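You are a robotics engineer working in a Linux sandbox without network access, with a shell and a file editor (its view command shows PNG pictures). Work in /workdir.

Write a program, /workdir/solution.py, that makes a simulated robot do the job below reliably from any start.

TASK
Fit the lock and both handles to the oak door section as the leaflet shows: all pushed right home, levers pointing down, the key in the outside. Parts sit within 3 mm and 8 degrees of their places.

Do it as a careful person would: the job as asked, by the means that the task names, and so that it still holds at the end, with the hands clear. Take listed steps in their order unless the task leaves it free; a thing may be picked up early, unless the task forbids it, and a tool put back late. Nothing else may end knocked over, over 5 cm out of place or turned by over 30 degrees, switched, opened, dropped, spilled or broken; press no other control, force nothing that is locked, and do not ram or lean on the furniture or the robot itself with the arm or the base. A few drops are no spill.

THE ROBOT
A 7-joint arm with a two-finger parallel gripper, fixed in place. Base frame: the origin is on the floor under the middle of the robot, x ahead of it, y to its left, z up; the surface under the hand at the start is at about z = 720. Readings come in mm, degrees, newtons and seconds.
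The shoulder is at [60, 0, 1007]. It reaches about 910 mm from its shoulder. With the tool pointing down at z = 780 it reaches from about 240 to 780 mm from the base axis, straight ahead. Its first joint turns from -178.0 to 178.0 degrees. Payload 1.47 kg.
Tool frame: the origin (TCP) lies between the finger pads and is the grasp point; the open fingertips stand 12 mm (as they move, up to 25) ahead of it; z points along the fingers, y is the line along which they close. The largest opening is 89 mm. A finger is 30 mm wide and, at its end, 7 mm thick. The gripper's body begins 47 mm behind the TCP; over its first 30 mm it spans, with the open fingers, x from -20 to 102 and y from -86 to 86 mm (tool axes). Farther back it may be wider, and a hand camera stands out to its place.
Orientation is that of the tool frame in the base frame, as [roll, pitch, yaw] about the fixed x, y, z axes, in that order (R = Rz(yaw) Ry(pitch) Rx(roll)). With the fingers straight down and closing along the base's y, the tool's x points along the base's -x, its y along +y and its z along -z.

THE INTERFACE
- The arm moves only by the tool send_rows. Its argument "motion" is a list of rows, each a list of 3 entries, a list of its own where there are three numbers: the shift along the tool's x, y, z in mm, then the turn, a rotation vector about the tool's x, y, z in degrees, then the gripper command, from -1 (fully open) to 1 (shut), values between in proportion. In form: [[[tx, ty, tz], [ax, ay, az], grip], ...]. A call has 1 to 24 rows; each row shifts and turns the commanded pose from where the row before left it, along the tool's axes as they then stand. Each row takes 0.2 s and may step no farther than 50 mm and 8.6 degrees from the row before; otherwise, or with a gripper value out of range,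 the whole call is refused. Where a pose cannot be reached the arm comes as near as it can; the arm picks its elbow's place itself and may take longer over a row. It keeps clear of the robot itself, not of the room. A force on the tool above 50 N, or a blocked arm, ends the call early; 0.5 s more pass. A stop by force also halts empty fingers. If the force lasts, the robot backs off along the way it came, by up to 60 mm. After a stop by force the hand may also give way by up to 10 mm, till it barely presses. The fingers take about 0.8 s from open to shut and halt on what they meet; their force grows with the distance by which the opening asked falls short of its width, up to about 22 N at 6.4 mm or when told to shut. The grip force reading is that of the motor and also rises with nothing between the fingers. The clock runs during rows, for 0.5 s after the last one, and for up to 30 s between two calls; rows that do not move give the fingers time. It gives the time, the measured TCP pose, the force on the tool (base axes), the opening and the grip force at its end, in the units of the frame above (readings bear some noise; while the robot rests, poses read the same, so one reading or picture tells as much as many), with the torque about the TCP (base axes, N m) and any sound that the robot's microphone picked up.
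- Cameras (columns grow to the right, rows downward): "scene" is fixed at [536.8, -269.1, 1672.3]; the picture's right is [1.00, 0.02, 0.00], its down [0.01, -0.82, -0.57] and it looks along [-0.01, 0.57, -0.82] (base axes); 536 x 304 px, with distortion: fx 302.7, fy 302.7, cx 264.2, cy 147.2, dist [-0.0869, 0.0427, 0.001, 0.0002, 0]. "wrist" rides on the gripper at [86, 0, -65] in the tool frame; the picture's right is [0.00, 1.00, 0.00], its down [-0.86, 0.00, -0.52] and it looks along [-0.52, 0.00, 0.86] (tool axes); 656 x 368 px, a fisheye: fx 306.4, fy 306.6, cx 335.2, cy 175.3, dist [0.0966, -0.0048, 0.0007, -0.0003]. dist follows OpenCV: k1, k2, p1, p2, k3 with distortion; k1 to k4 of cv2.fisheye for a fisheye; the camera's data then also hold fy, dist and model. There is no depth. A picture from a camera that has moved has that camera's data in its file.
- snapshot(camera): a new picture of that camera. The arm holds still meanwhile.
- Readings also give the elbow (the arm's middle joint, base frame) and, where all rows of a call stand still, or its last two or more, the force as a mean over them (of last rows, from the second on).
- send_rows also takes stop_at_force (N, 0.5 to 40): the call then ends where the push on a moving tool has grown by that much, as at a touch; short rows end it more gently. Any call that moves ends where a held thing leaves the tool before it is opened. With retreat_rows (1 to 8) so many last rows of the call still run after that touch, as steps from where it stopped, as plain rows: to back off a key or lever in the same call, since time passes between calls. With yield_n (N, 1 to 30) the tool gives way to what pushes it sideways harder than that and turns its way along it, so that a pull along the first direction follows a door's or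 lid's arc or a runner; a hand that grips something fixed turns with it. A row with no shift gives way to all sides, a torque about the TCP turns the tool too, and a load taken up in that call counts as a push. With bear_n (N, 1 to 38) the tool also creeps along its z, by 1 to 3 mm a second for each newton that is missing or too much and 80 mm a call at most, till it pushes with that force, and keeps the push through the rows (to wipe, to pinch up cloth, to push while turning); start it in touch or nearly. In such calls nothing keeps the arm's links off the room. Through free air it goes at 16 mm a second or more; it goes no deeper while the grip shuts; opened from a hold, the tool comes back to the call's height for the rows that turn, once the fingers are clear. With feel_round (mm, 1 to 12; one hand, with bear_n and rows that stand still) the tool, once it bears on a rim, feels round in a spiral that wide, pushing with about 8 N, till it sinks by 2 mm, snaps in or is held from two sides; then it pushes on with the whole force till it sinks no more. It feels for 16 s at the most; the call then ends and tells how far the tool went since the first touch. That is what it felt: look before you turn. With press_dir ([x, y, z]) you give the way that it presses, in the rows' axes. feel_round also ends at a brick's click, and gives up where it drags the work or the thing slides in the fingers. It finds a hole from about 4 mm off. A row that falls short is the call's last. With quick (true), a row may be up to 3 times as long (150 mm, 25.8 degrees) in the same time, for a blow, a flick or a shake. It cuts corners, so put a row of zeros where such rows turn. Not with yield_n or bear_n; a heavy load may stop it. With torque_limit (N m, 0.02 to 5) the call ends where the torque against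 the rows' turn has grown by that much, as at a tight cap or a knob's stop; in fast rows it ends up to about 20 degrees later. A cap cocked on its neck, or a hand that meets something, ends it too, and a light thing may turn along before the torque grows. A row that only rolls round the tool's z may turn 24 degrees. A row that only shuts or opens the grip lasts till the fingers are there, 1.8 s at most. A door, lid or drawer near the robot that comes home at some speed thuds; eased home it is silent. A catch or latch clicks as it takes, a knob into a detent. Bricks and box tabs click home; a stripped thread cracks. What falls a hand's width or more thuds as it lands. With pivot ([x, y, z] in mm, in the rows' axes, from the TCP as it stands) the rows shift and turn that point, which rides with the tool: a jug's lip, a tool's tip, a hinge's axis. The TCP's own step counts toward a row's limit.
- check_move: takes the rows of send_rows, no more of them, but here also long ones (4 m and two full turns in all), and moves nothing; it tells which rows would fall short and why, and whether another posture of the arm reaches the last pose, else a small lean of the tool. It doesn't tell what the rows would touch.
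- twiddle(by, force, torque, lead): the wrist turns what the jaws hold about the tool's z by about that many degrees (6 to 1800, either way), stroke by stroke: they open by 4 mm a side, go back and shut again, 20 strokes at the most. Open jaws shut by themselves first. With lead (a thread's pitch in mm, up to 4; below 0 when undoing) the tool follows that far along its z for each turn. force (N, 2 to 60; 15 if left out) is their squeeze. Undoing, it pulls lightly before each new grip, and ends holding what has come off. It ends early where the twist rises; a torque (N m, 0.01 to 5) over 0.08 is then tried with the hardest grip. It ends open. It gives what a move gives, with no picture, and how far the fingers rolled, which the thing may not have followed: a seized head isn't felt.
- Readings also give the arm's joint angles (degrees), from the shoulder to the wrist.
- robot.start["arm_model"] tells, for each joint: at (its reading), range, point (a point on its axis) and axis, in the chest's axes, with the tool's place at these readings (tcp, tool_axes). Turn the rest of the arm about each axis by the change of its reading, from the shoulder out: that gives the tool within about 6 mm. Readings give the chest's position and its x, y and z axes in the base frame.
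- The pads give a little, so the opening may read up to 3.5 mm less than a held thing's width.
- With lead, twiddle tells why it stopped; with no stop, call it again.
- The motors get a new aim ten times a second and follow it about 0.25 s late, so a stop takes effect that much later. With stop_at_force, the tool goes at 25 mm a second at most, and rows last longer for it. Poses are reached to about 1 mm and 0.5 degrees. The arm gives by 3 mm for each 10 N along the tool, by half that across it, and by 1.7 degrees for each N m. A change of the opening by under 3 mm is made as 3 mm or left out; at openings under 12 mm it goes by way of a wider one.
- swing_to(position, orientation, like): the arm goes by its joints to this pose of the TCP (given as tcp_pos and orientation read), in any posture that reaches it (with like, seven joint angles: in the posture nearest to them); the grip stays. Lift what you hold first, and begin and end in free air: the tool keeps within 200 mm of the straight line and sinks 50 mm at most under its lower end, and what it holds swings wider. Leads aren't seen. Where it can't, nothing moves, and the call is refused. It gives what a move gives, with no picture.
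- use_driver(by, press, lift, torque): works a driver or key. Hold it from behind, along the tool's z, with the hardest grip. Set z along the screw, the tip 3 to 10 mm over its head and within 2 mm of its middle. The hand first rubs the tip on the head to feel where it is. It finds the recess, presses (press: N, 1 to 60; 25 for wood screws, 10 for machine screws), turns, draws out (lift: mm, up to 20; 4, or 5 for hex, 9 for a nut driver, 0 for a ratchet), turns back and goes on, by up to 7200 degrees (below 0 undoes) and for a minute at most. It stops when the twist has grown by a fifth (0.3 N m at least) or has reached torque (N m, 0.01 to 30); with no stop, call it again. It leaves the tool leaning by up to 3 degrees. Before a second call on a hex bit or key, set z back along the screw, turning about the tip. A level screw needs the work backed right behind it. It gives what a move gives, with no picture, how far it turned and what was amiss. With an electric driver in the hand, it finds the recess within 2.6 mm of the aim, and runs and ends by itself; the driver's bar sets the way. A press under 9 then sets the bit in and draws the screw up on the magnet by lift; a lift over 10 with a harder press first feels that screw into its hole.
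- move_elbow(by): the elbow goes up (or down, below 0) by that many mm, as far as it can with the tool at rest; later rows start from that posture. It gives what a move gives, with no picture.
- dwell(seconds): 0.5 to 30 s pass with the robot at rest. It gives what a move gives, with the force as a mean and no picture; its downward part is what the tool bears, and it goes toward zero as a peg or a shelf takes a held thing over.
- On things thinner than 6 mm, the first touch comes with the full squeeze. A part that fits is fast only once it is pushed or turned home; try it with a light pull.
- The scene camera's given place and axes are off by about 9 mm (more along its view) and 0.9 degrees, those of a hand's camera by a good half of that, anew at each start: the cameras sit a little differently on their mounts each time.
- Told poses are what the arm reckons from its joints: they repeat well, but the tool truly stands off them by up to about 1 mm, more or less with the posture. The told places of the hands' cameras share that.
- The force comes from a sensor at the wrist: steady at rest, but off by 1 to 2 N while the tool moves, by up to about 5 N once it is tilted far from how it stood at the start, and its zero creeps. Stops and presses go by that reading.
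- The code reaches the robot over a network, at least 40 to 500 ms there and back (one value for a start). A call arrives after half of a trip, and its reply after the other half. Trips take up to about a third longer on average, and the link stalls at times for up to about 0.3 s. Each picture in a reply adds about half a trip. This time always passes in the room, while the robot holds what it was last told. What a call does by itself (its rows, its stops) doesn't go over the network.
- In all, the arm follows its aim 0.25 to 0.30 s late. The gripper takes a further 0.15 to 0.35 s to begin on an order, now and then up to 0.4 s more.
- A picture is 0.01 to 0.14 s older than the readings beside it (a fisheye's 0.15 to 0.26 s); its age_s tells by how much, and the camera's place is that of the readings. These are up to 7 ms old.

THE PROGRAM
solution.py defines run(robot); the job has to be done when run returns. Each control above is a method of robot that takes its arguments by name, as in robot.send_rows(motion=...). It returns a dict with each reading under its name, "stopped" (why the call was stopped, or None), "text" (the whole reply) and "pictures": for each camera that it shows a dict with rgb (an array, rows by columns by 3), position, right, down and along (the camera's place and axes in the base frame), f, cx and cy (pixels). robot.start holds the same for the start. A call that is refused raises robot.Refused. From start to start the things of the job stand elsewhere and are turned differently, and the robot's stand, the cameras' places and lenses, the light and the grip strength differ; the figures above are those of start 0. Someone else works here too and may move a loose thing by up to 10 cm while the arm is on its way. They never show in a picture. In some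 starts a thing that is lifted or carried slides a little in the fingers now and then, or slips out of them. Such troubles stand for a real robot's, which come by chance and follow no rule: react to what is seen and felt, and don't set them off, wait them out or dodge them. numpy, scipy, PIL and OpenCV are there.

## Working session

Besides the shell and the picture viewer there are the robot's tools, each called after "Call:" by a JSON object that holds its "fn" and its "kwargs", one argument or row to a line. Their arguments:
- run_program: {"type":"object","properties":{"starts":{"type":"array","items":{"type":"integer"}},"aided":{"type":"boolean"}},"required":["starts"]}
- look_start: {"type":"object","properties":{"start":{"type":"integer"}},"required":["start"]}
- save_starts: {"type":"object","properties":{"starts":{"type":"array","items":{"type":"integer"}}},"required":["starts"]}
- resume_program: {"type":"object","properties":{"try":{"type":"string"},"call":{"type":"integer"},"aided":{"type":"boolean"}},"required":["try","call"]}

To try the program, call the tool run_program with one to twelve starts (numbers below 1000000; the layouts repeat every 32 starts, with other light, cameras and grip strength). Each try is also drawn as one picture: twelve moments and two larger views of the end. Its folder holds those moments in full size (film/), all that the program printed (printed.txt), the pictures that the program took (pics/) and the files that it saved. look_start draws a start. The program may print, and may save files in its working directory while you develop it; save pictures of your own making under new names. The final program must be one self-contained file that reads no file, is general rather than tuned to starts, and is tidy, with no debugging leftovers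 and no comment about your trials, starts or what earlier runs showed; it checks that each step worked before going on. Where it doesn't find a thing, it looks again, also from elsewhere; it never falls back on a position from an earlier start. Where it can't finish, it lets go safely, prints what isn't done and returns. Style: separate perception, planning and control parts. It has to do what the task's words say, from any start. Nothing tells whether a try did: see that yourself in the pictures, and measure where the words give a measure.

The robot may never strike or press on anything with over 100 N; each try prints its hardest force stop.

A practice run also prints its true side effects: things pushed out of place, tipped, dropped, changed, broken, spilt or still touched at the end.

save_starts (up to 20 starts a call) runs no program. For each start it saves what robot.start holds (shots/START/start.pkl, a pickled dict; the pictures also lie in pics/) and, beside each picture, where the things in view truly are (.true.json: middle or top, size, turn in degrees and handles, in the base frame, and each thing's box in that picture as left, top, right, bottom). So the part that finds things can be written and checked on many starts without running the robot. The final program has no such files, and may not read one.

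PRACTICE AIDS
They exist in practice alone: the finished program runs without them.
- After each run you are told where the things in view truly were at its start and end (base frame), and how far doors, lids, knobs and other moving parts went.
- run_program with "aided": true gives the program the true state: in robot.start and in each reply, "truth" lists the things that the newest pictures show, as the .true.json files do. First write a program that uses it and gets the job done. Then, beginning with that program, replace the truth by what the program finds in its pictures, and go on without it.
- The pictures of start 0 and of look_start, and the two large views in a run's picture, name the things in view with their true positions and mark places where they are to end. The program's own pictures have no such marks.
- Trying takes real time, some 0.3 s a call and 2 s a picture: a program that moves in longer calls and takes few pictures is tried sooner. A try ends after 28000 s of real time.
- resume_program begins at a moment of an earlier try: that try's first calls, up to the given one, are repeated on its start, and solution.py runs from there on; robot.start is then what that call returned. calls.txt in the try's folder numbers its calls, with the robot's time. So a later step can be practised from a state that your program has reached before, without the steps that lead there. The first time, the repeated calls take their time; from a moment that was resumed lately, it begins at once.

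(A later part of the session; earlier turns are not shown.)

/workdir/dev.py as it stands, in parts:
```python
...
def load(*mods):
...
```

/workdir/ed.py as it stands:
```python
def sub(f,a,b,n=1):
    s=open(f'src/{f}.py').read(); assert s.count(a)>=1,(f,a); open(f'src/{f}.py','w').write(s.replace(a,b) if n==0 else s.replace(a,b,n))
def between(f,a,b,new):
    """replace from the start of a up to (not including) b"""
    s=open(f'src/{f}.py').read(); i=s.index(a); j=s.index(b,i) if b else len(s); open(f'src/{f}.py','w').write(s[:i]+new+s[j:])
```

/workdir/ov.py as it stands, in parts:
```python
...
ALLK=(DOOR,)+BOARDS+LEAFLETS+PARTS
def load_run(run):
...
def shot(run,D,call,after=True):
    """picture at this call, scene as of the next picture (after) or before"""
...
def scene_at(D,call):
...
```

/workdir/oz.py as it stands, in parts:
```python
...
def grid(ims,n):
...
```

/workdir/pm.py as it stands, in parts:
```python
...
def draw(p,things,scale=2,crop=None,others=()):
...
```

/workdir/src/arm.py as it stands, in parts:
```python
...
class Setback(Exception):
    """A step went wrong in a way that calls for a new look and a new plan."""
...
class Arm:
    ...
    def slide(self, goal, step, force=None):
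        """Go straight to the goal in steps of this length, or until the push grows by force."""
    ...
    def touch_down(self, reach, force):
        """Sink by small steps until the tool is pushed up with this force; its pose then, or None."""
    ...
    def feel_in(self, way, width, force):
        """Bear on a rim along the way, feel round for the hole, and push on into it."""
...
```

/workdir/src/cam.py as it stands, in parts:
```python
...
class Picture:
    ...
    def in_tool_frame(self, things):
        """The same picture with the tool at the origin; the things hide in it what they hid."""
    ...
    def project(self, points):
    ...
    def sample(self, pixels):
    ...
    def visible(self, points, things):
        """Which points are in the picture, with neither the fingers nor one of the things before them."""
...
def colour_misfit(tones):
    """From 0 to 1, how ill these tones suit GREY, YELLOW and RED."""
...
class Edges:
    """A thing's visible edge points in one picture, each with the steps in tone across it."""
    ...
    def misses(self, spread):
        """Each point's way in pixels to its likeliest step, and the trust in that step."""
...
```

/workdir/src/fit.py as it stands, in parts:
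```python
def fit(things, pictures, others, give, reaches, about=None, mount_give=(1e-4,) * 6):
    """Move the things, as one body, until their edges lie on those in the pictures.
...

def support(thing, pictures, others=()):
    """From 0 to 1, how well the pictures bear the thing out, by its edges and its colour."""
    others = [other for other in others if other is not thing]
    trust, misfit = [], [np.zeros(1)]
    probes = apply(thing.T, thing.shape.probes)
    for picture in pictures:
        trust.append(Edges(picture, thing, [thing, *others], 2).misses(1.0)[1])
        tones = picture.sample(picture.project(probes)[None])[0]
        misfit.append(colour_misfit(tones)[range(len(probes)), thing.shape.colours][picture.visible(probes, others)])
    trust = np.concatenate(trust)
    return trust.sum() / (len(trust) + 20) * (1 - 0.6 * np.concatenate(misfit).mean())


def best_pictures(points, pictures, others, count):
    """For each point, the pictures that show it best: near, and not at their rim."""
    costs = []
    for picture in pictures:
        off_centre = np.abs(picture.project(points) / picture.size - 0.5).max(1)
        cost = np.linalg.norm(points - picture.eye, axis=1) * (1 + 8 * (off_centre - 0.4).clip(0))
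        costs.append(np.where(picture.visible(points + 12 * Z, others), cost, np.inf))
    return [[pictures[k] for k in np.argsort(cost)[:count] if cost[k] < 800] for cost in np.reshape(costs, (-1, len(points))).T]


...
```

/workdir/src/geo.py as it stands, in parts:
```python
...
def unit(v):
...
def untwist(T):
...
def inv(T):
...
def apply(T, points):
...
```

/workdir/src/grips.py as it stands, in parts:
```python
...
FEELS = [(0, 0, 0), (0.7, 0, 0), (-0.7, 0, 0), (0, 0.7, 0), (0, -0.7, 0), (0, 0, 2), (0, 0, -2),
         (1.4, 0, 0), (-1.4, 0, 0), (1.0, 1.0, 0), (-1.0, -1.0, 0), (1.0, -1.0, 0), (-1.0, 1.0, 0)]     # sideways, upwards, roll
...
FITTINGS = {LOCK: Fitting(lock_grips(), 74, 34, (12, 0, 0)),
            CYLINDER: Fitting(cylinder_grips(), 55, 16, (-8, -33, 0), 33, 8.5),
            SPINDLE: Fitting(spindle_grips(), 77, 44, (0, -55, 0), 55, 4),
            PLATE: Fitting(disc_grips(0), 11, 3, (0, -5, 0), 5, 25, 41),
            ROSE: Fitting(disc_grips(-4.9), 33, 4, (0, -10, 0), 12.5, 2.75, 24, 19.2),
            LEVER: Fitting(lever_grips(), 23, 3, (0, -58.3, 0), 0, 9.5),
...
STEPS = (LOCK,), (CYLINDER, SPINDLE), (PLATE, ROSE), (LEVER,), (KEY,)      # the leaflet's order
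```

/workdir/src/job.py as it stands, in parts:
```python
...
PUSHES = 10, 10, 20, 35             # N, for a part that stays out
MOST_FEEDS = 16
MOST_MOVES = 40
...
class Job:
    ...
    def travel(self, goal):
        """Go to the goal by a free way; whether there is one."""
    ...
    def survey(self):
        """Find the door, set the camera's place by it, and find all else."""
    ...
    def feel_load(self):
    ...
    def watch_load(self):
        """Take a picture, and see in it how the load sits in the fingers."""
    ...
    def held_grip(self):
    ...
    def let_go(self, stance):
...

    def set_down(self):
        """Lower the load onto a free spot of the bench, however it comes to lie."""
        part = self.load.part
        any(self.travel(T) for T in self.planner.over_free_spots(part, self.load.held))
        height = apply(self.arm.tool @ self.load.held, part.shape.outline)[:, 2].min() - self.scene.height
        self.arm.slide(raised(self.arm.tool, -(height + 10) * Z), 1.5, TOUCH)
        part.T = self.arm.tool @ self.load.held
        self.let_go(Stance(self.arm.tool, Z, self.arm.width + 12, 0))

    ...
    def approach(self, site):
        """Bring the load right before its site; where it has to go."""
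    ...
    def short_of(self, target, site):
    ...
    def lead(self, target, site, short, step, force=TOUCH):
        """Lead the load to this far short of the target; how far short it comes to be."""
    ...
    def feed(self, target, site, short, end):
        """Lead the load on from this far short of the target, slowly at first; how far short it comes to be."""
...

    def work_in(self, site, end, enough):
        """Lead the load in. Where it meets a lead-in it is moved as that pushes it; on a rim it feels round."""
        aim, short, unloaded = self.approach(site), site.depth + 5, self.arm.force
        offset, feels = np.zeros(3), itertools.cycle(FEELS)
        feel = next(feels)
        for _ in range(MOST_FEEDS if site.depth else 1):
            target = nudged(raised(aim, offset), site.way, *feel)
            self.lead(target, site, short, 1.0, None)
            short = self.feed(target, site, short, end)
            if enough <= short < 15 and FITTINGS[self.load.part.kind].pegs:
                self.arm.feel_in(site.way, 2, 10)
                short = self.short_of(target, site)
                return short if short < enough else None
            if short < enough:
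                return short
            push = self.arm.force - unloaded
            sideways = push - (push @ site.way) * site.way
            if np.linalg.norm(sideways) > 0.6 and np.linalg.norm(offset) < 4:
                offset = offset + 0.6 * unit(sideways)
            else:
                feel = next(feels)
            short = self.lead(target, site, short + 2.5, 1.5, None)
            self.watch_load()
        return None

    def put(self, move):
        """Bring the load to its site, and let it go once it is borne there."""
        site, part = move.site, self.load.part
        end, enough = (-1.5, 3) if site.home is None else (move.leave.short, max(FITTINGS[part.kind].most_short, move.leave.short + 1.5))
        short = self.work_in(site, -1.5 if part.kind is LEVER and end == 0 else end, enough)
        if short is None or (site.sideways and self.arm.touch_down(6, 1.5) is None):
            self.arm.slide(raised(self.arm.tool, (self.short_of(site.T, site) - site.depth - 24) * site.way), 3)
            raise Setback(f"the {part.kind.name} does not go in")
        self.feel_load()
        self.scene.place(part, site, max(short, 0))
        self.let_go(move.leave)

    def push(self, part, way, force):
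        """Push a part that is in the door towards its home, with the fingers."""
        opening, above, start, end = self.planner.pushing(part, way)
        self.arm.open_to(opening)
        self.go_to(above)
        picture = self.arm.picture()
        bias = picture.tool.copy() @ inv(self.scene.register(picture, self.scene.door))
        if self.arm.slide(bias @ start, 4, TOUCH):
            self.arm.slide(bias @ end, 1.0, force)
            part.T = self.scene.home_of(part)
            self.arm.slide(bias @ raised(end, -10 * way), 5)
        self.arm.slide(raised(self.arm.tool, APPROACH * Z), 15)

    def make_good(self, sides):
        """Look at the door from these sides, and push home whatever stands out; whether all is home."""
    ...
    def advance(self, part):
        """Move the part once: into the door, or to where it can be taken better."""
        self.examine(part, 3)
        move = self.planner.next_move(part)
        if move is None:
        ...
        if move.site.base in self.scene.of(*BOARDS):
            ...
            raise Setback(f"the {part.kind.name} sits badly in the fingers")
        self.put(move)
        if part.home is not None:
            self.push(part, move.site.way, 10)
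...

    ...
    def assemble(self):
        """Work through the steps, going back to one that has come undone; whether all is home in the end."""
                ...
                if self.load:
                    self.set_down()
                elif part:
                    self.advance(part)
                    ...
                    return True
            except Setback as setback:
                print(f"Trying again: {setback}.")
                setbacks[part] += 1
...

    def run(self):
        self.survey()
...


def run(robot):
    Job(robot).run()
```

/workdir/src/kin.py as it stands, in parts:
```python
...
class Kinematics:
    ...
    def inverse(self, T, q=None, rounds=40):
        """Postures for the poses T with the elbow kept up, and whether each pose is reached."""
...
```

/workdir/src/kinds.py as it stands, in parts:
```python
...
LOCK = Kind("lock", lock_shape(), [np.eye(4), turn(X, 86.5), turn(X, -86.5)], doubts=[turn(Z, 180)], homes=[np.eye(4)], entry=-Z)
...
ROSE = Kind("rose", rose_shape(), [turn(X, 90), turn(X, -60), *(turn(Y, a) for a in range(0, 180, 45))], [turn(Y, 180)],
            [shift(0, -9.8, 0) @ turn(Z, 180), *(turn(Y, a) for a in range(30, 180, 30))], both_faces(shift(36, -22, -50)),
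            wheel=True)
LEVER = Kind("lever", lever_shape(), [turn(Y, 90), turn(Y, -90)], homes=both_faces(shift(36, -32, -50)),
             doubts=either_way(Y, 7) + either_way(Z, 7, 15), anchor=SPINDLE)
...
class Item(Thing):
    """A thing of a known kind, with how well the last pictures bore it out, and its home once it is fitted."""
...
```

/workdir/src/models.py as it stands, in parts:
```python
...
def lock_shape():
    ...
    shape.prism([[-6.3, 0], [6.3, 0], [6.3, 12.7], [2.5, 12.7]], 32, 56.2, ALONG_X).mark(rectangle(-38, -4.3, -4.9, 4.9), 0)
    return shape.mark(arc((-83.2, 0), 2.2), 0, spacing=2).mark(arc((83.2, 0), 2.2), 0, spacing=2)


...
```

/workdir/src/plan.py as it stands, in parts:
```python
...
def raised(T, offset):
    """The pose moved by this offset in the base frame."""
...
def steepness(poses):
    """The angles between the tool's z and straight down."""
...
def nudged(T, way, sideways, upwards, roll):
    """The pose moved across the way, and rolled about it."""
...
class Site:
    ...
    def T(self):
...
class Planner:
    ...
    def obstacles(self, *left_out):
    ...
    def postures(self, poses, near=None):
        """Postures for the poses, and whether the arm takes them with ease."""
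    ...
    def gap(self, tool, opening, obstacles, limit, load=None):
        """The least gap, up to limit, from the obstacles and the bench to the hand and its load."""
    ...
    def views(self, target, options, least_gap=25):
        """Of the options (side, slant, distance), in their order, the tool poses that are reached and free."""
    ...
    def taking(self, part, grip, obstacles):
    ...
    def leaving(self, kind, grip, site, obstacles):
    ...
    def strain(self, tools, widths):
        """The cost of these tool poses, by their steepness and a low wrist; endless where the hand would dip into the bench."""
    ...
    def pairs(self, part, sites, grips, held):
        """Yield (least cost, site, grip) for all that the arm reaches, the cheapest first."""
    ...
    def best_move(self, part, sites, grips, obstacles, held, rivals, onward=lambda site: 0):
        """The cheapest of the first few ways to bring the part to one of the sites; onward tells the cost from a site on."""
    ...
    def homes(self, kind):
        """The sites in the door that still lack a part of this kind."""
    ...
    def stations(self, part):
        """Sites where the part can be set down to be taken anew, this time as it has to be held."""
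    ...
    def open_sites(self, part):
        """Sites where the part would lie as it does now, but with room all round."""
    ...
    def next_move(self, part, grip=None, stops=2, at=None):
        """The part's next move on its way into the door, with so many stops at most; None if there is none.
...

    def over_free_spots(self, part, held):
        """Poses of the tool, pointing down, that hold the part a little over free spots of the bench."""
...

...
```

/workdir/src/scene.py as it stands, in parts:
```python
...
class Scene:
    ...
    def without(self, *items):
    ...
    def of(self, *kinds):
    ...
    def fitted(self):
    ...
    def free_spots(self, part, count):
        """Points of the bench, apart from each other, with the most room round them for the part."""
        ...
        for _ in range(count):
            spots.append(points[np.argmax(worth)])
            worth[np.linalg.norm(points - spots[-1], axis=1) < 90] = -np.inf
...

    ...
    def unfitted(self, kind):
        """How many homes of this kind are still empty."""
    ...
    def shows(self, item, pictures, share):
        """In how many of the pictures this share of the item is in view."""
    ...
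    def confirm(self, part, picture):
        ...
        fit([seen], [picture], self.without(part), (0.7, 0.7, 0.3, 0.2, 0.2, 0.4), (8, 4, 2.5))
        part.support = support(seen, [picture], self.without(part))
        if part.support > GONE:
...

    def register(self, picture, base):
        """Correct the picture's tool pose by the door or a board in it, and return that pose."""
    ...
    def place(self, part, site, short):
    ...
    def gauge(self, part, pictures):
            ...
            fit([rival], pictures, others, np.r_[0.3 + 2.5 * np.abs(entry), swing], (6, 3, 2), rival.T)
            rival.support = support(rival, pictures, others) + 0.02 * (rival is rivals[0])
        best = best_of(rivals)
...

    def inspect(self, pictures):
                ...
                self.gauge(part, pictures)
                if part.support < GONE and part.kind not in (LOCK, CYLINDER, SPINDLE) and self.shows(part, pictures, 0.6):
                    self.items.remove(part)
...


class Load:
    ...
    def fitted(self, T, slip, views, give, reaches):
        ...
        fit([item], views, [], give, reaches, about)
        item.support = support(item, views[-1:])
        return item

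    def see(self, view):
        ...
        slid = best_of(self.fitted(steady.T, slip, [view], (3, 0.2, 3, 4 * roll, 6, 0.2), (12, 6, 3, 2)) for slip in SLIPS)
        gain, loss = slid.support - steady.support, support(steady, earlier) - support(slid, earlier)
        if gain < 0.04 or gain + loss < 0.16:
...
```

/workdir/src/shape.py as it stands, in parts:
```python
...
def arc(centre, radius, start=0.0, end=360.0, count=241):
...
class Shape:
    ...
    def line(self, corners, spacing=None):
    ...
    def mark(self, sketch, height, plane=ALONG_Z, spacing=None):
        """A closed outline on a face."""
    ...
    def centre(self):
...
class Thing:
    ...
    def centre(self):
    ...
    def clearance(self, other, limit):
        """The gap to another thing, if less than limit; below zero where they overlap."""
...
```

```bash
cd /workdir && export OMP_NUM_THREADS=1 && for r in 1 2 3; do W=120 ./lg 033_start$r 40 100 'xx' | grep "confirm\|review"; done; python3 ov.py 033_start1 51 57 59 63 scale=1.2
```

```text
[43]  review 3 lock b 0.73 d1.1/0 lock 0.63 d0.7/0 0s
[50]  confirm 0.57 [-0.5 -0.3 -0.7  0.1  0.2  0.1] err [-0.1  1.  -0.1]
[52]  confirm 0.49 [-0.5  0.  -0.4  0.2  0.4 -0.1] err [-0.1  1.8 -0.5]
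[54]  confirm 0.47 [-0.2 -0.1  0.3  0.2  0.1  0. ] err [-0.   2.  -0.2]
[43]  review 3 lock 0.64 d2.2/1 0s
[50]  review 2 lock b 0.63 d1.1/0 keyhol 0.61 d2.3/1 lock 0.61 d0.2/0 1s
[54]  confirm 0.48 [-1.1 -0.4 -0.6  0.3  0.1 -0.2] err [1.2 1.  0.5]
[56]  confirm 0.38 [ 0.  -0.1  0.1  0.2  0.1  0.3] err [1.3 1.  0.5]
[58]  confirm 0.37 [ 0.3 -0.2  0.4  0.3  0.1 -0. ] err [1.  0.9 1. ]
[84]  review 3 lock b 0.62 d0.3/0 keyhol 0.62 d0.3/0 lock 0.59 d0.9/0 1s
[88]  confirm 0.57 [-0.8 -0.2 -0.7  0.1  0.  -0. ] err [1.2 0.7 0.5]
[90]  confirm 0.53 [-0.7 -0.6 -0.5  0.1  0.1  0.2] err [1.5 1.6 0. ]
[92]  confirm 0.44 [-0.4  0.1 -0.2 -0.1  0.2 -0.1] err [ 1.9  1.9 -0.2]
[43]  review 3 lock b 0.63 d0.8/0 keyhol 0.65 d1.2/1 lock 0.61 d2.0/3 1s
[48]  confirm 0.66 [-0.7 -0.1 -0.4  0.1  0.2 -0.2] err [-0.2 -0.1 -0.2]
[50]  confirm 0.61 [-0.2  0.  -0.2  0.1  0.1 -0.1] err [-0.4 -0.  -0.5]
[52]  confirm 0.62 [-0.4 -0.2 -0.5  0.2  0.3  0.1] err [-1.  -0.  -0.9]Traceback (most recent call last):
  File "/workdir/ov.py", line 24, in <module>
    p,sc,part,s=shot(run,D,c,kw.get('after','1')=='1')
                ~~~~^^^^^^^^^^^^^^^^^^^^^^^^^^^^^^^^^^
  File "/workdir/ov.py", line 9, in shot
    k=[s['call'] for s in D['shots']].index(call); s=D['shots'][k]
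ValueError: 51 is not in list
```

```bash
cd /workdir && export OMP_NUM_THREADS=1 && python3 ov.py 033_start2 88 92 97 101 scale=1.2
```

```text
(no output)
```

View /workdir/ov.png

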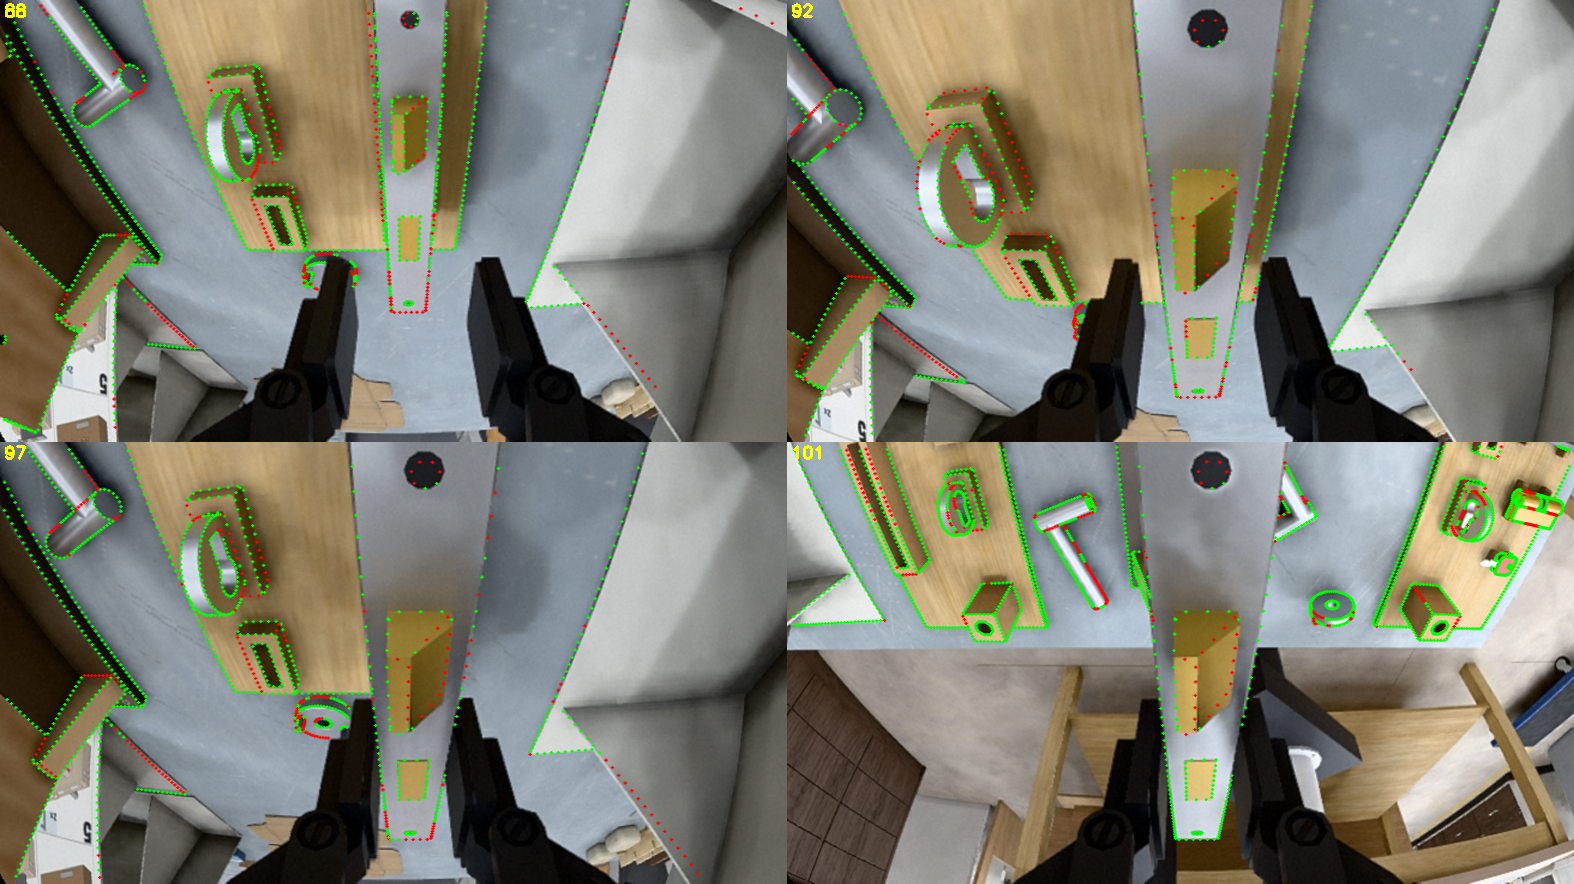

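```bash
cd /workdir && export OMP_NUM_THREADS=1 && cat > t43.py <<'E'
from ov import *
rows=[]
def rect(p,T,z=0,x0=-100,x1=100,y0=-14,y1=14,k=7.5):
    xs,ys=np.meshgrid(np.arange(x0,x1,1/k),np.arange(y1,y0,-1/k))
    P=apply(T,np.dstack([xs,ys,0*xs+z])); px=p.project(P).astype(np.float32)
    return cv2.remap(np.ascontiguousarray(p.rgb[:,:,::-1]),px,None,cv2.INTER_CUBIC)
for run,calls in (('033_start1',None),('033_start2',None),('033_start3',None)):
    D=load_run(run); c=[]
    for s in D['shots']:
        it=[i for i in s['state']['items'] if ALLK[i[0]] is LOCK and i[3] is not None]
        if it and not s['held']:
            door=s['state']['items'][0][1]; eye=apply(s['T']@s['state']['mount'],np.zeros(3)); e=apply(inv(door),eye)
            if e[2]>60 and np.hypot(e[0],e[1])<1.2*e[2]: c.append((np.linalg.norm(e),s['call']))
    c.sort()
    for d,call in c[1:3]:
        p,sc,part,s=shot(run,D,call); sc.register(p,sc.door)
        im=rect(p,sc.door.T)
        for x in range(-100,100,5): cv2.line(im,(int((x+100)*7.5),0),(int((x+100)*7.5),14 if x%10 else 26),(0,0,255),1)
        cv2.putText(im,f'{run} {call} {apply(inv(sc.door.T),p.eye).round()}',(4,200),0,0.5,(0,255,255),1); rows.append(im)
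cv2.imwrite('ov.png',np.vstack(rows))
E
python3 t43.py
```

```text
(no output)
```

View /workdir/ov.png

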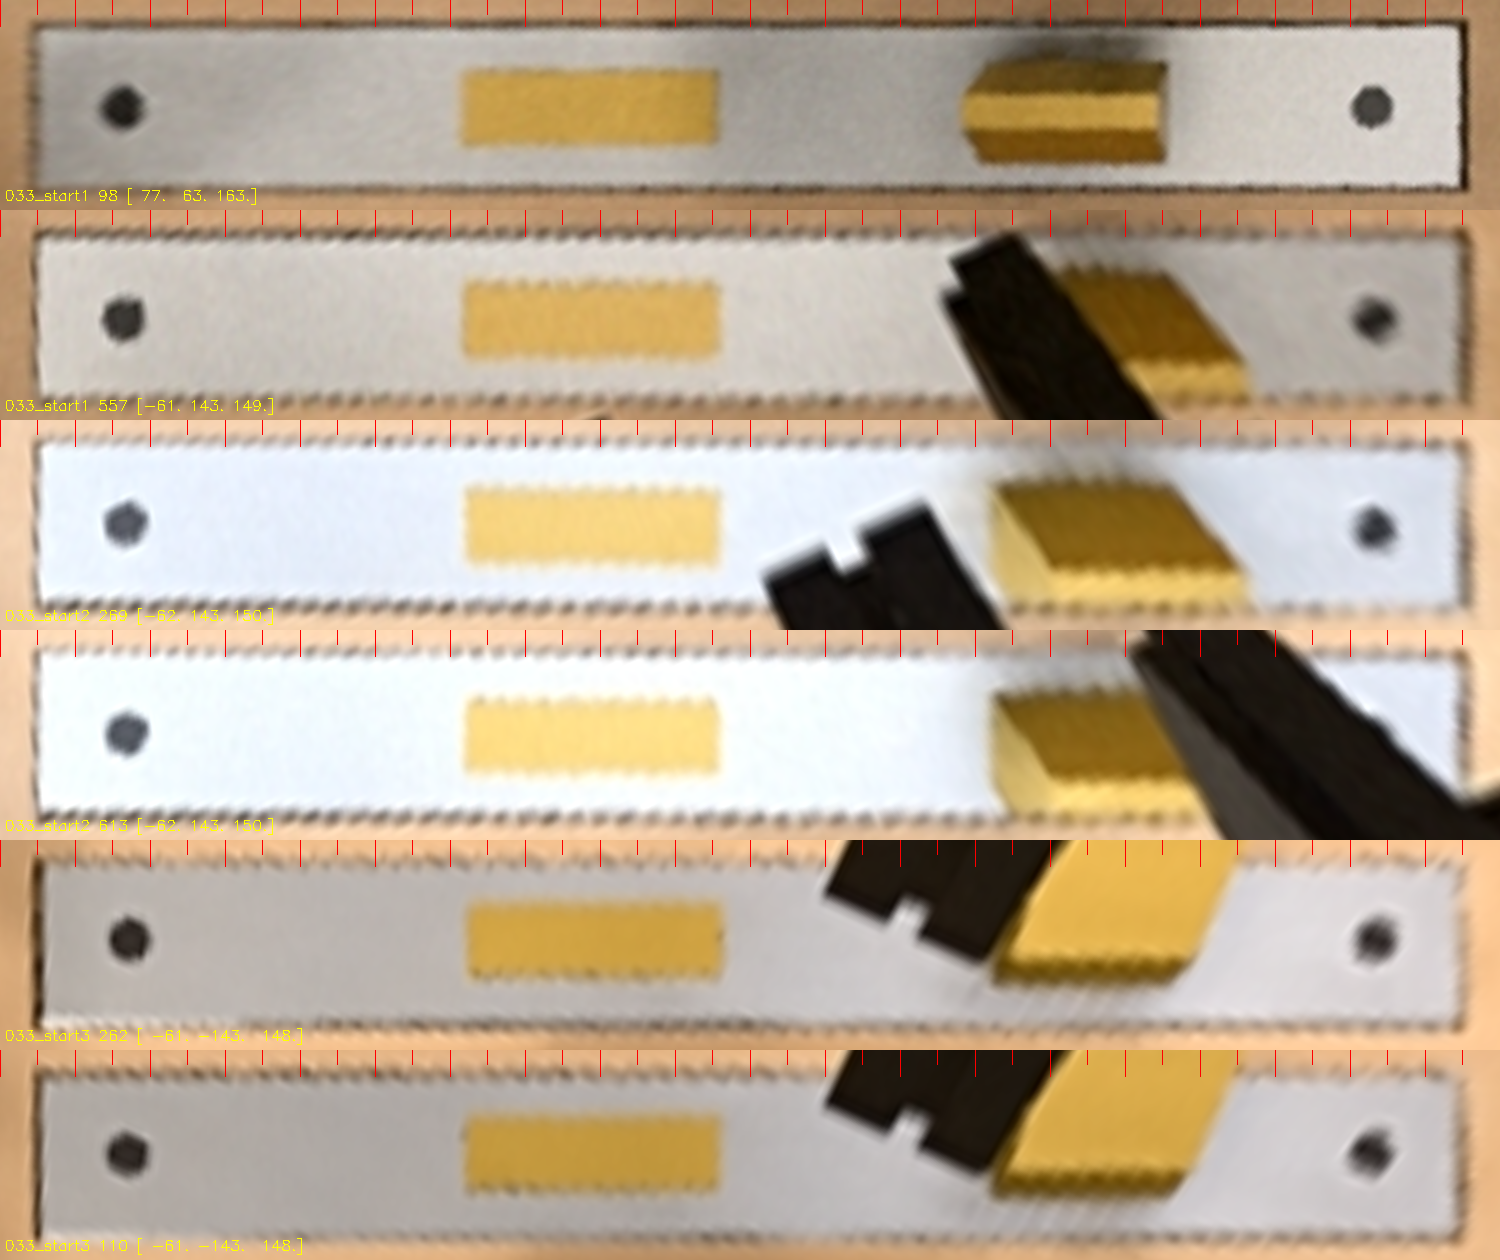

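```bash
cd /workdir && export OMP_NUM_THREADS=1 && python3 - <<'E'
from ed import *
sub('models','arc((-83.2, 0), 2.2), 0, spacing=2).mark(arc((83.2, 0), 2.2)','arc((-83.2, 0), 2.9), 0, spacing=2).mark(arc((83.2, 0), 2.9)')
E
cat > t44.py <<'E'
from ov import *
from oz import zoom,grid
ims=[]
for run,calls in (('033_start1',(57,59,63,65,70)),('033_start2',(95,97,101,103,108)),('033_start3',(55,57,59,61,66))):
    D=load_run(run); V=[]; E=[]
    for c in calls:
        try: p,sc,part,s=shot(run,D,c)
        except ValueError: continue
        if part is None: continue
        V.append(p.in_tool_frame(sc.without(part))); held=inv(s['T'])@part.T
        E.append((s['T'],[t['centre'] for t in s['truth'] if t['name']=='sash lock']))
    for give in ((2,0.2,0.3,0.1,0.3,0.2),(2,0.5,2,0.1,2,0.2)):
        it=Item(LOCK,held); fit([it],V,[],give,(8,5,3,2),held)
        e=np.mean([apply(inv(T@it.T),t[0])-LOCK.shape.centre for T,t in E if t],0)
        print(run,untwist(inv(held)@it.T),'truth in est frame',e,support(it,V[-1:]))
    ims.append(draw(V[-1],[it],2,(240,0,430,368)))
grid(ims,3)
E
python3 t44.py
```

```text
033_start1 [ 0.89  0.01  0.37  0.18 -0.14  0.08] truth in est frame [ 0.59  0.39 -0.13] 0.5947768353956893
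033_start1 [ 0.93  0.01  0.43  0.2  -0.17  0.09] truth in est frame [ 0.53  0.37 -0.19] 0.593354029923439
033_start2 [ 0.69  0.03  0.22  0.17 -0.05  0.07] truth in est frame [ 1.27  0.82 -0.49] 0.5886809953942852
033_start2 [ 0.71  0.03  0.26  0.19 -0.07  0.08] truth in est frame [ 1.23  0.81 -0.53] 0.5894533641759466
033_start3 [ 0.69 -0.04  0.61  0.19 -0.24 -0.04] truth in est frame [1.12 0.42 0.9 ] 0.601607577346524
033_start3 [ 0.87 -0.11  1.02  0.13 -0.49 -0.14] truth in est frame [0.8  0.52 0.49] 0.6222900096881497
```

View /workdir/ov.png

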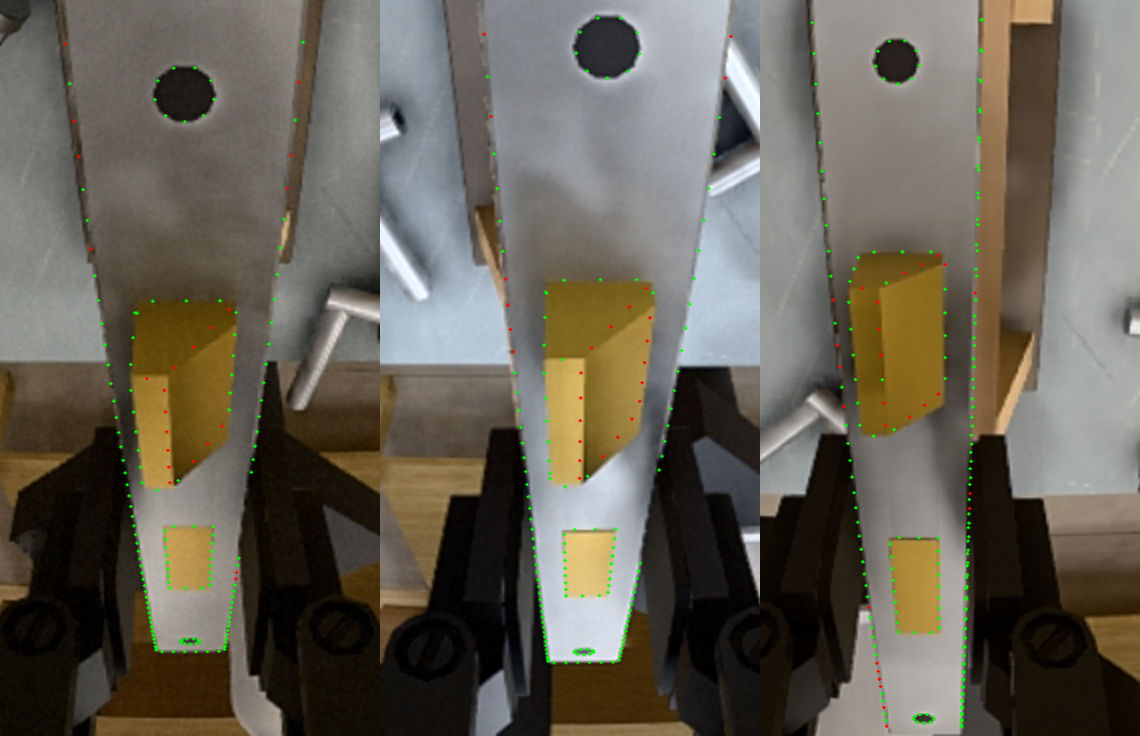

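```bash
cd /workdir && export OMP_NUM_THREADS=1 && python3 oz.py 033_start3 PLATE 273 275 283 285 both=1 cols=4 size=360 R=40
```

```text
Traceback (most recent call last):
  File "/workdir/oz.py", line 21, in <module>
    p,sc,part,s=shot(run,D,c,kw.get('after','1')=='1')
                ~~~~^^^^^^^^^^^^^^^^^^^^^^^^^^^^^^^^^^
  File "/workdir/ov.py", line 9, in shot
    k=[s['call'] for s in D['shots']].index(call); s=D['shots'][k]
ValueError: 273 is not in list
```

View /workdir/ov.png

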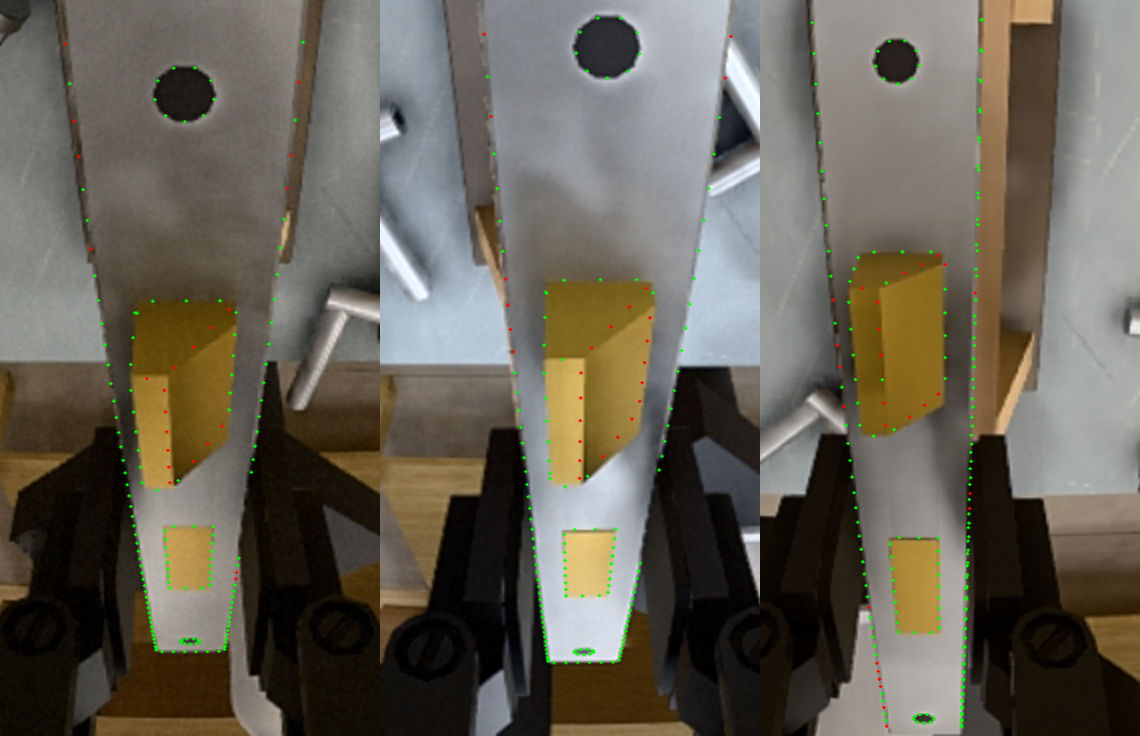

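```bash
cd /workdir && export OMP_NUM_THREADS=1 && rm ov.png; python3 oz.py 033_start3 PLATE 276-285 both=1 cols=4 size=340 R=40
```

```text
(no output)
```

View /workdir/ov.png

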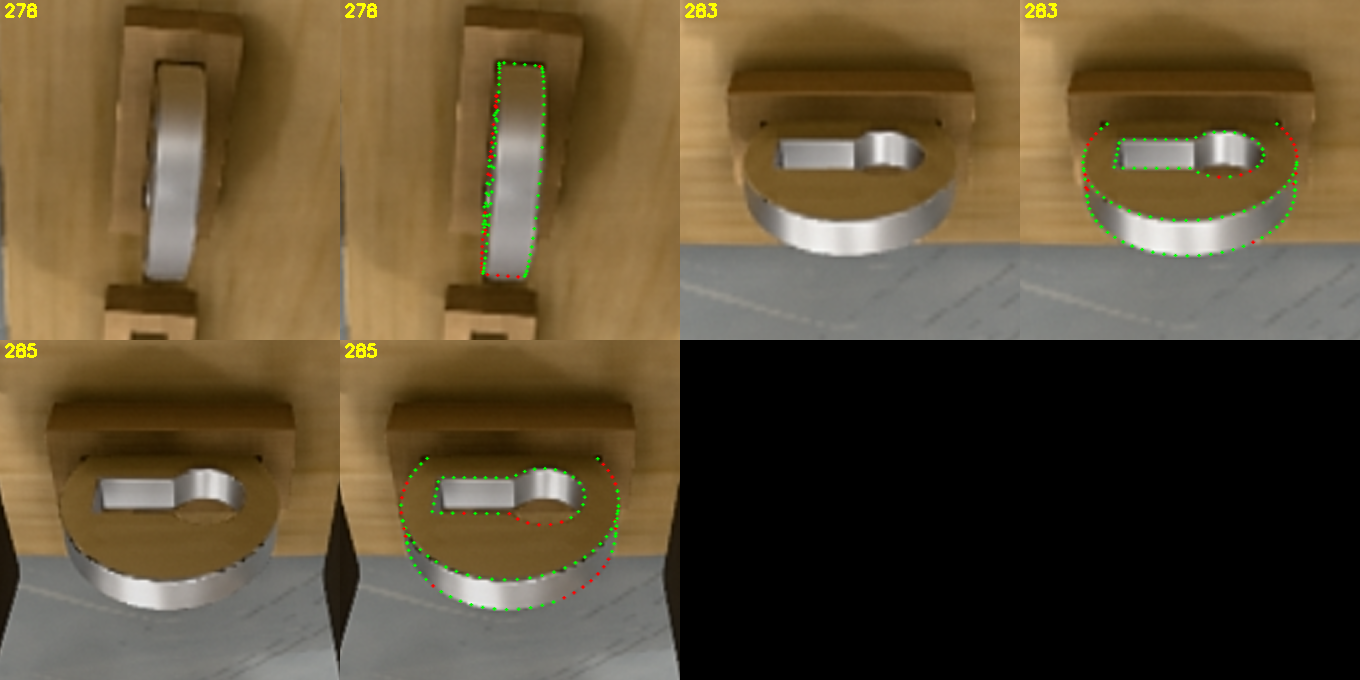

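```bash
cd /workdir && export OMP_NUM_THREADS=1 && python3 - <<'E'
from ed import *
between('fit','def support(','def best_pictures','''def edge_support(thing, pictures, others=()):
    """From 0 to 1, how well the edges in the pictures bear the thing out."""
    things = [thing, *(other for other in others if other is not thing)]
    trust = np.concatenate([Edges(picture, thing, things, 2).misses(1.0)[1] for picture in pictures])
    return trust.sum() / (len(trust) + 20)


def support(thing, pictures, others=()):
    """From 0 to 1, how well the pictures bear the thing out, by its edges and its colour."""
    others, probes, misfit = [other for other in others if other is not thing], apply(thing.T, thing.shape.probes), [[0]]
    for picture in pictures:
        tones = picture.sample(picture.project(probes)[None])[0]
        misfit.append(colour_misfit(tones)[range(len(probes)), thing.shape.colours][picture.visible(probes, others)])
    return edge_support(thing, pictures, others) * (1 - 0.6 * np.concatenate(misfit).mean())


''')
sub('scene','part.support = support(seen, [picture]','part.support = edge_support(seen, [picture]')
sub('scene','item.support = support(item, views[-1:])','item.support = edge_support(item, views[-1:])')
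sub('scene','support(steady, earlier) - support(slid, earlier)','edge_support(steady, earlier) - edge_support(slid, earlier)')
sub('scene','rival.support = support(rival, pictures, others) + 0.02','rival.support = edge_support(rival, pictures, others) + 0.02')
E
cat > t45.py <<'E'
from ov import *
D=load_run('033_start2'); sc,pl,st=scene_at(D,1166)
part=max(sc.of(ROSE),key=lambda i:i.centre[1]); print(part.T, [ (i.kind.name,round(i.clearance(part,200))) for i in sc.without(part)],[w.clearance(part,300) for w in sc.walls])
G=FITTINGS[ROSE].grips; tools=np.array([part.T@g.tool for g in G]); w=np.array([g.width for g in G])
s=pl.strain(tools,w); ok=np.isfinite(s); print('strain ok',ok.sum())
q,r=pl.kinematics.inverse(tools[ok]); q2,r2=pl.postures(tools[ok]); print('reached',r.sum(),r2.sum(),steepness(tools[ok][r]).round(),q[r][:3])
ob=pl.obstacles(part)
for g in np.array(G)[ok][r2][:10]: print(pl.gap(part.T@g.tool,g.width,ob,4),pl.taking(part,g,ob), pl.postures([raised(part.T@g.tool,45*Z)])[1])
E
python3 t45.py
```

```text
[[  0.35  -0.    -0.94 244.08]
 [ -0.94  -0.    -0.35 785.42]
 [ -0.     1.    -0.   730.36]
 [  0.     0.     0.     1.  ]] [('door', 143), ('lock board', 17), ('cylinder board', 200), ('leaflet', 167), ('leaflet', 200), ('keyhole plate', 200), ('cylinder', 200), ('spindle', 200), ('key', 200), ('lock', 200), ('lever', 200), ('lever', 190), ('rose', 200)] [300, 300]
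strain ok 648
reached 86 82 [36. 36. 30. 30. 36. 36. 30. 30. 36. 36. 24. 24. 30. 30. 36. 36. 24. 24. 30. 30. 36. 36. 24. 30. 30. 36. 36. 24. 24. 30. 30. 36. 36. 30. 30. 36. 36. 30. 30. 36. 36. 36.
 36. 36. 36. 36. 36. 30. 30. 36. 36. 30. 30. 36. 36. 30. 30. 24. 24. 36. 36. 30. 30. 24. 24. 36. 36. 30. 30. 24. 36. 36. 30. 30. 24. 24. 36. 36. 30. 30. 36. 36. 30. 30.
 36. 36.] [[  83.01   81.47   -0.12   31.62  -37.51   49.57   72.82]
 [  83.01   81.62   -0.12   31.35  -37.45   49.68 -107.28]
 [  80.74   78.9    -0.13   35.44  -26.85   45.07   55.75]]
1.2534556814200641 <lab.Stance object at 0x7f1a53056660> [ True]
-4.050809682447243 None [ True]
1.2514385476946472 <lab.Stance object at 0x7f1a50959590> [ True]
1.2514385476946472 <lab.Stance object at 0x7f1a50959590> [ True]
1.254812343116555 <lab.Stance object at 0x7f1a5094cc30> [ True]
-4.037735035839523 None [ True]
1.2529341662466322 <lab.Stance object at 0x7f1a5094cc30> [ True]
1.2529341662466322 <lab.Stance object at 0x7f1a5301e8d0> [ True]
1.2563080614179398 <lab.Stance object at 0x7f1a53992470> [ True]
-5.036785248165188 None [ True]
```

```bash
cd /workdir && export OMP_NUM_THREADS=1 && cat > t45.py <<'E'
from ov import *
D=load_run('033_start2'); sc,pl,st=scene_at(D,1166)
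part=max(sc.of(ROSE),key=lambda i:i.centre[1]); G=FITTINGS[ROSE].grips; ob=pl.obstacles(part)
print(sc.free_spots(part,3),sc.height)
for name,sites in (('home',pl.homes(ROSE)),('stations',pl.stations(part)),('open',pl.open_sites(part))):
    t=time.time(); n=0; tk=0; lv=0; T={}
    for c,s,g in itertools.islice(pl.pairs(part,sites,G,False),2500):
        n+=1
        if g not in T: T[g]=pl.taking(part,g,ob)
        if T[g]:
            tk+=1
            if tk<60 and pl.leaving(ROSE,g,s,ob): lv+=1; last=s
    print(name,len(sites),n,tk,lv,time.time()-t)
    if lv: print(last.T[:3,3],pl.next_move(part,None,0,last.T),pl.next_move(part,None,1,last.T))
print(pl.next_move(part))
E
python3 t45.py
```

```text
[array([294.02, 285.97, 719.1 ]), array([442.64, 420.18, 719.67]), array([152.69, 385.1 , 719.39])] 720.5557880176798
home 2 10 2 0 0.4754817485809326
stations 360 0 0 0 0.09024548530578613
open 36 0 0 0 0.009635210037231445
None
```

```bash
cd /workdir && export OMP_NUM_THREADS=1 && cat > e3.py <<'E'
from ed import *
sub('scene','spots.append(points[np.argmax(worth)])','spots.append(np.r_[points[np.argmax(worth), :2], self.height])')
sub('scene','self.shows(part, pictures, 0.6):','self.shows(part, pictures, 0.3):')
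sub('plan','''    def over_free_spots(''','''    def parking(self, part, grip):
        """A move that leaves the held part where it stands or lies securely, or None."""
        return self.best_move(part, self.stations(part) + self.open_sites(part), [grip], self.obstacles(part), True, 8)

    def over_free_spots(''')
sub('job','MOST_FEEDS = 16','MOST_FEEDS = 9')
between('job','    def set_down(self','        part = self.load.part','''    def park(self):
        """Put the load away, and make good whatever it has pushed out of place."""
        self.watch_load()
        move = self.planner.parking(self.load.part, self.held_grip())
        if move is None or not self.put(move):
            self.set_down()
        if self.scene.fitted():
            self.make_good((-1, 1))

    def set_down(self):
        """Lower the load onto a free spot of the bench, however it comes to lie."""
''')
between('job','    def work_in(self','    def push(self','''    def work_in(self, site, end, enough):
        """Lead the load in; how far short it comes to be. A lead-in moves it as it pushes; on a rim it feels round."""
        aim, short = self.approach(site), site.depth + 5
        offset, feels = np.zeros(3), itertools.cycle(FEELS)
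        feel = next(feels)
        for _ in range(MOST_FEEDS if site.depth else 1):
            target = nudged(raised(aim, offset), site.way, *feel)
            self.lead(target, site, short, 1.0, None)
            unloaded = self.arm.force
            short = self.feed(target, site, short, end)
            if enough <= short < 15 and FITTINGS[self.load.part.kind].pegs:
                self.arm.feel_in(site.way, 2, 10)
                return self.short_of(target, site)
            if short < enough:
                break
            push = self.arm.force - unloaded
            sideways = push - (push @ site.way) * site.way
            if np.linalg.norm(sideways) > 0.6 and np.linalg.norm(offset + 0.6 * unit(sideways)) < 3:
                offset = offset + 0.6 * unit(sideways)
            else:
                feel = next(feels)
            short = self.lead(target, site, short + 2.5, 1.5, None)
            self.watch_load()
        return short

    def put(self, move):
        """Bring the load to its site, and let it go once it is borne there; whether that worked."""
        site, part = move.site, self.load.part
        end, enough = (-1.5, 3) if site.home is None else (move.leave.short, FITTINGS[part.kind].most_short + 1.5)
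        for _ in range(2):
            short = self.work_in(site, -1.5 if part.kind is LEVER and end == 0 else end, enough)
            if short < enough and (not site.sideways or self.arm.touch_down(6, 1.5) is not None):
                self.feel_load()
                self.scene.place(part, site, max(short, 0))
                self.let_go(move.leave)
                return True
            self.arm.slide(raised(self.arm.tool, (self.short_of(site.T, site) - site.depth - 24) * site.way), 3)
        return False

''')
sub('job','''        self.put(move)
        if part.home''','''        if not self.put(move):
            raise Setback(f"the {part.kind.name} does not go in")
        if part.home''')
sub('job','''                    self.set_down()
                elif part:''','''                    self.park()
                elif part:''')
sub('job','except Setback as setback:\n                print','except (Setback, self.arm.robot.Refused) as setback:\n                print')
between('job','    def run(self):','def run(robot)','''    def withdraw(self):
        """Leave nothing in the hand, and the hand clear."""
        with contextlib.suppress(Setback, self.arm.robot.Refused):
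            if self.load:
                self.set_down()
            self.travel(raised(self.arm.tool, max(0, self.scene.height + 330 - self.arm.tool[2, 3]) * Z))

    def run(self):
        done = False
        try:
            self.survey()
            done = self.assemble()
        except (Setback, self.arm.robot.Refused) as setback:
            print(f"Giving up: {setback}.")
        finally:
            self.withdraw()
            undone = [kind.name for kinds in STEPS for kind in kinds for _ in range(self.scene.unfitted(kind))]
            print("All parts are fitted and home." if done else
                  f"Not fitted: {', '.join(undone)}." if undone else "Not all parts could be pushed right home.")


''')
E
python3 e3.py && python3 t45.py && cat > sm <<'E'
#!/bin/bash
# summary of runs: sm PREFIX
for d in runs/$1_start*; do echo "## $d $(tail -1 $d/log.txt)"; grep "SETBACK\|SLID\|Traceback\|Error\|stop:\|LOST \['\|NONE" $d/log.txt | sed 's/; the commanded.*F \[/ [/; s/ held [0-9.]* w[0-9.]* \[[^]]*\]//' | cut -c1-${W:-110} | head -${N:-14}; done
E
chmod +x sm; python3 build.py dev
```

```text
[array([294.02, 285.97, 720.56]), array([442.64, 420.18, 720.56]), array([152.69, 385.1 , 720.56])] 720.5557880176798
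home 2 10 2 0 0.46212029457092285
stations 360 92 0 0 0.16675400733947754
open 36 2398 976 53 4.994447469711304
[442.64 420.18 730.36] None <lab.Move object at 0x7f40b2e61bd0>
<lab.Move object at 0x7f40b2e50c30>
```

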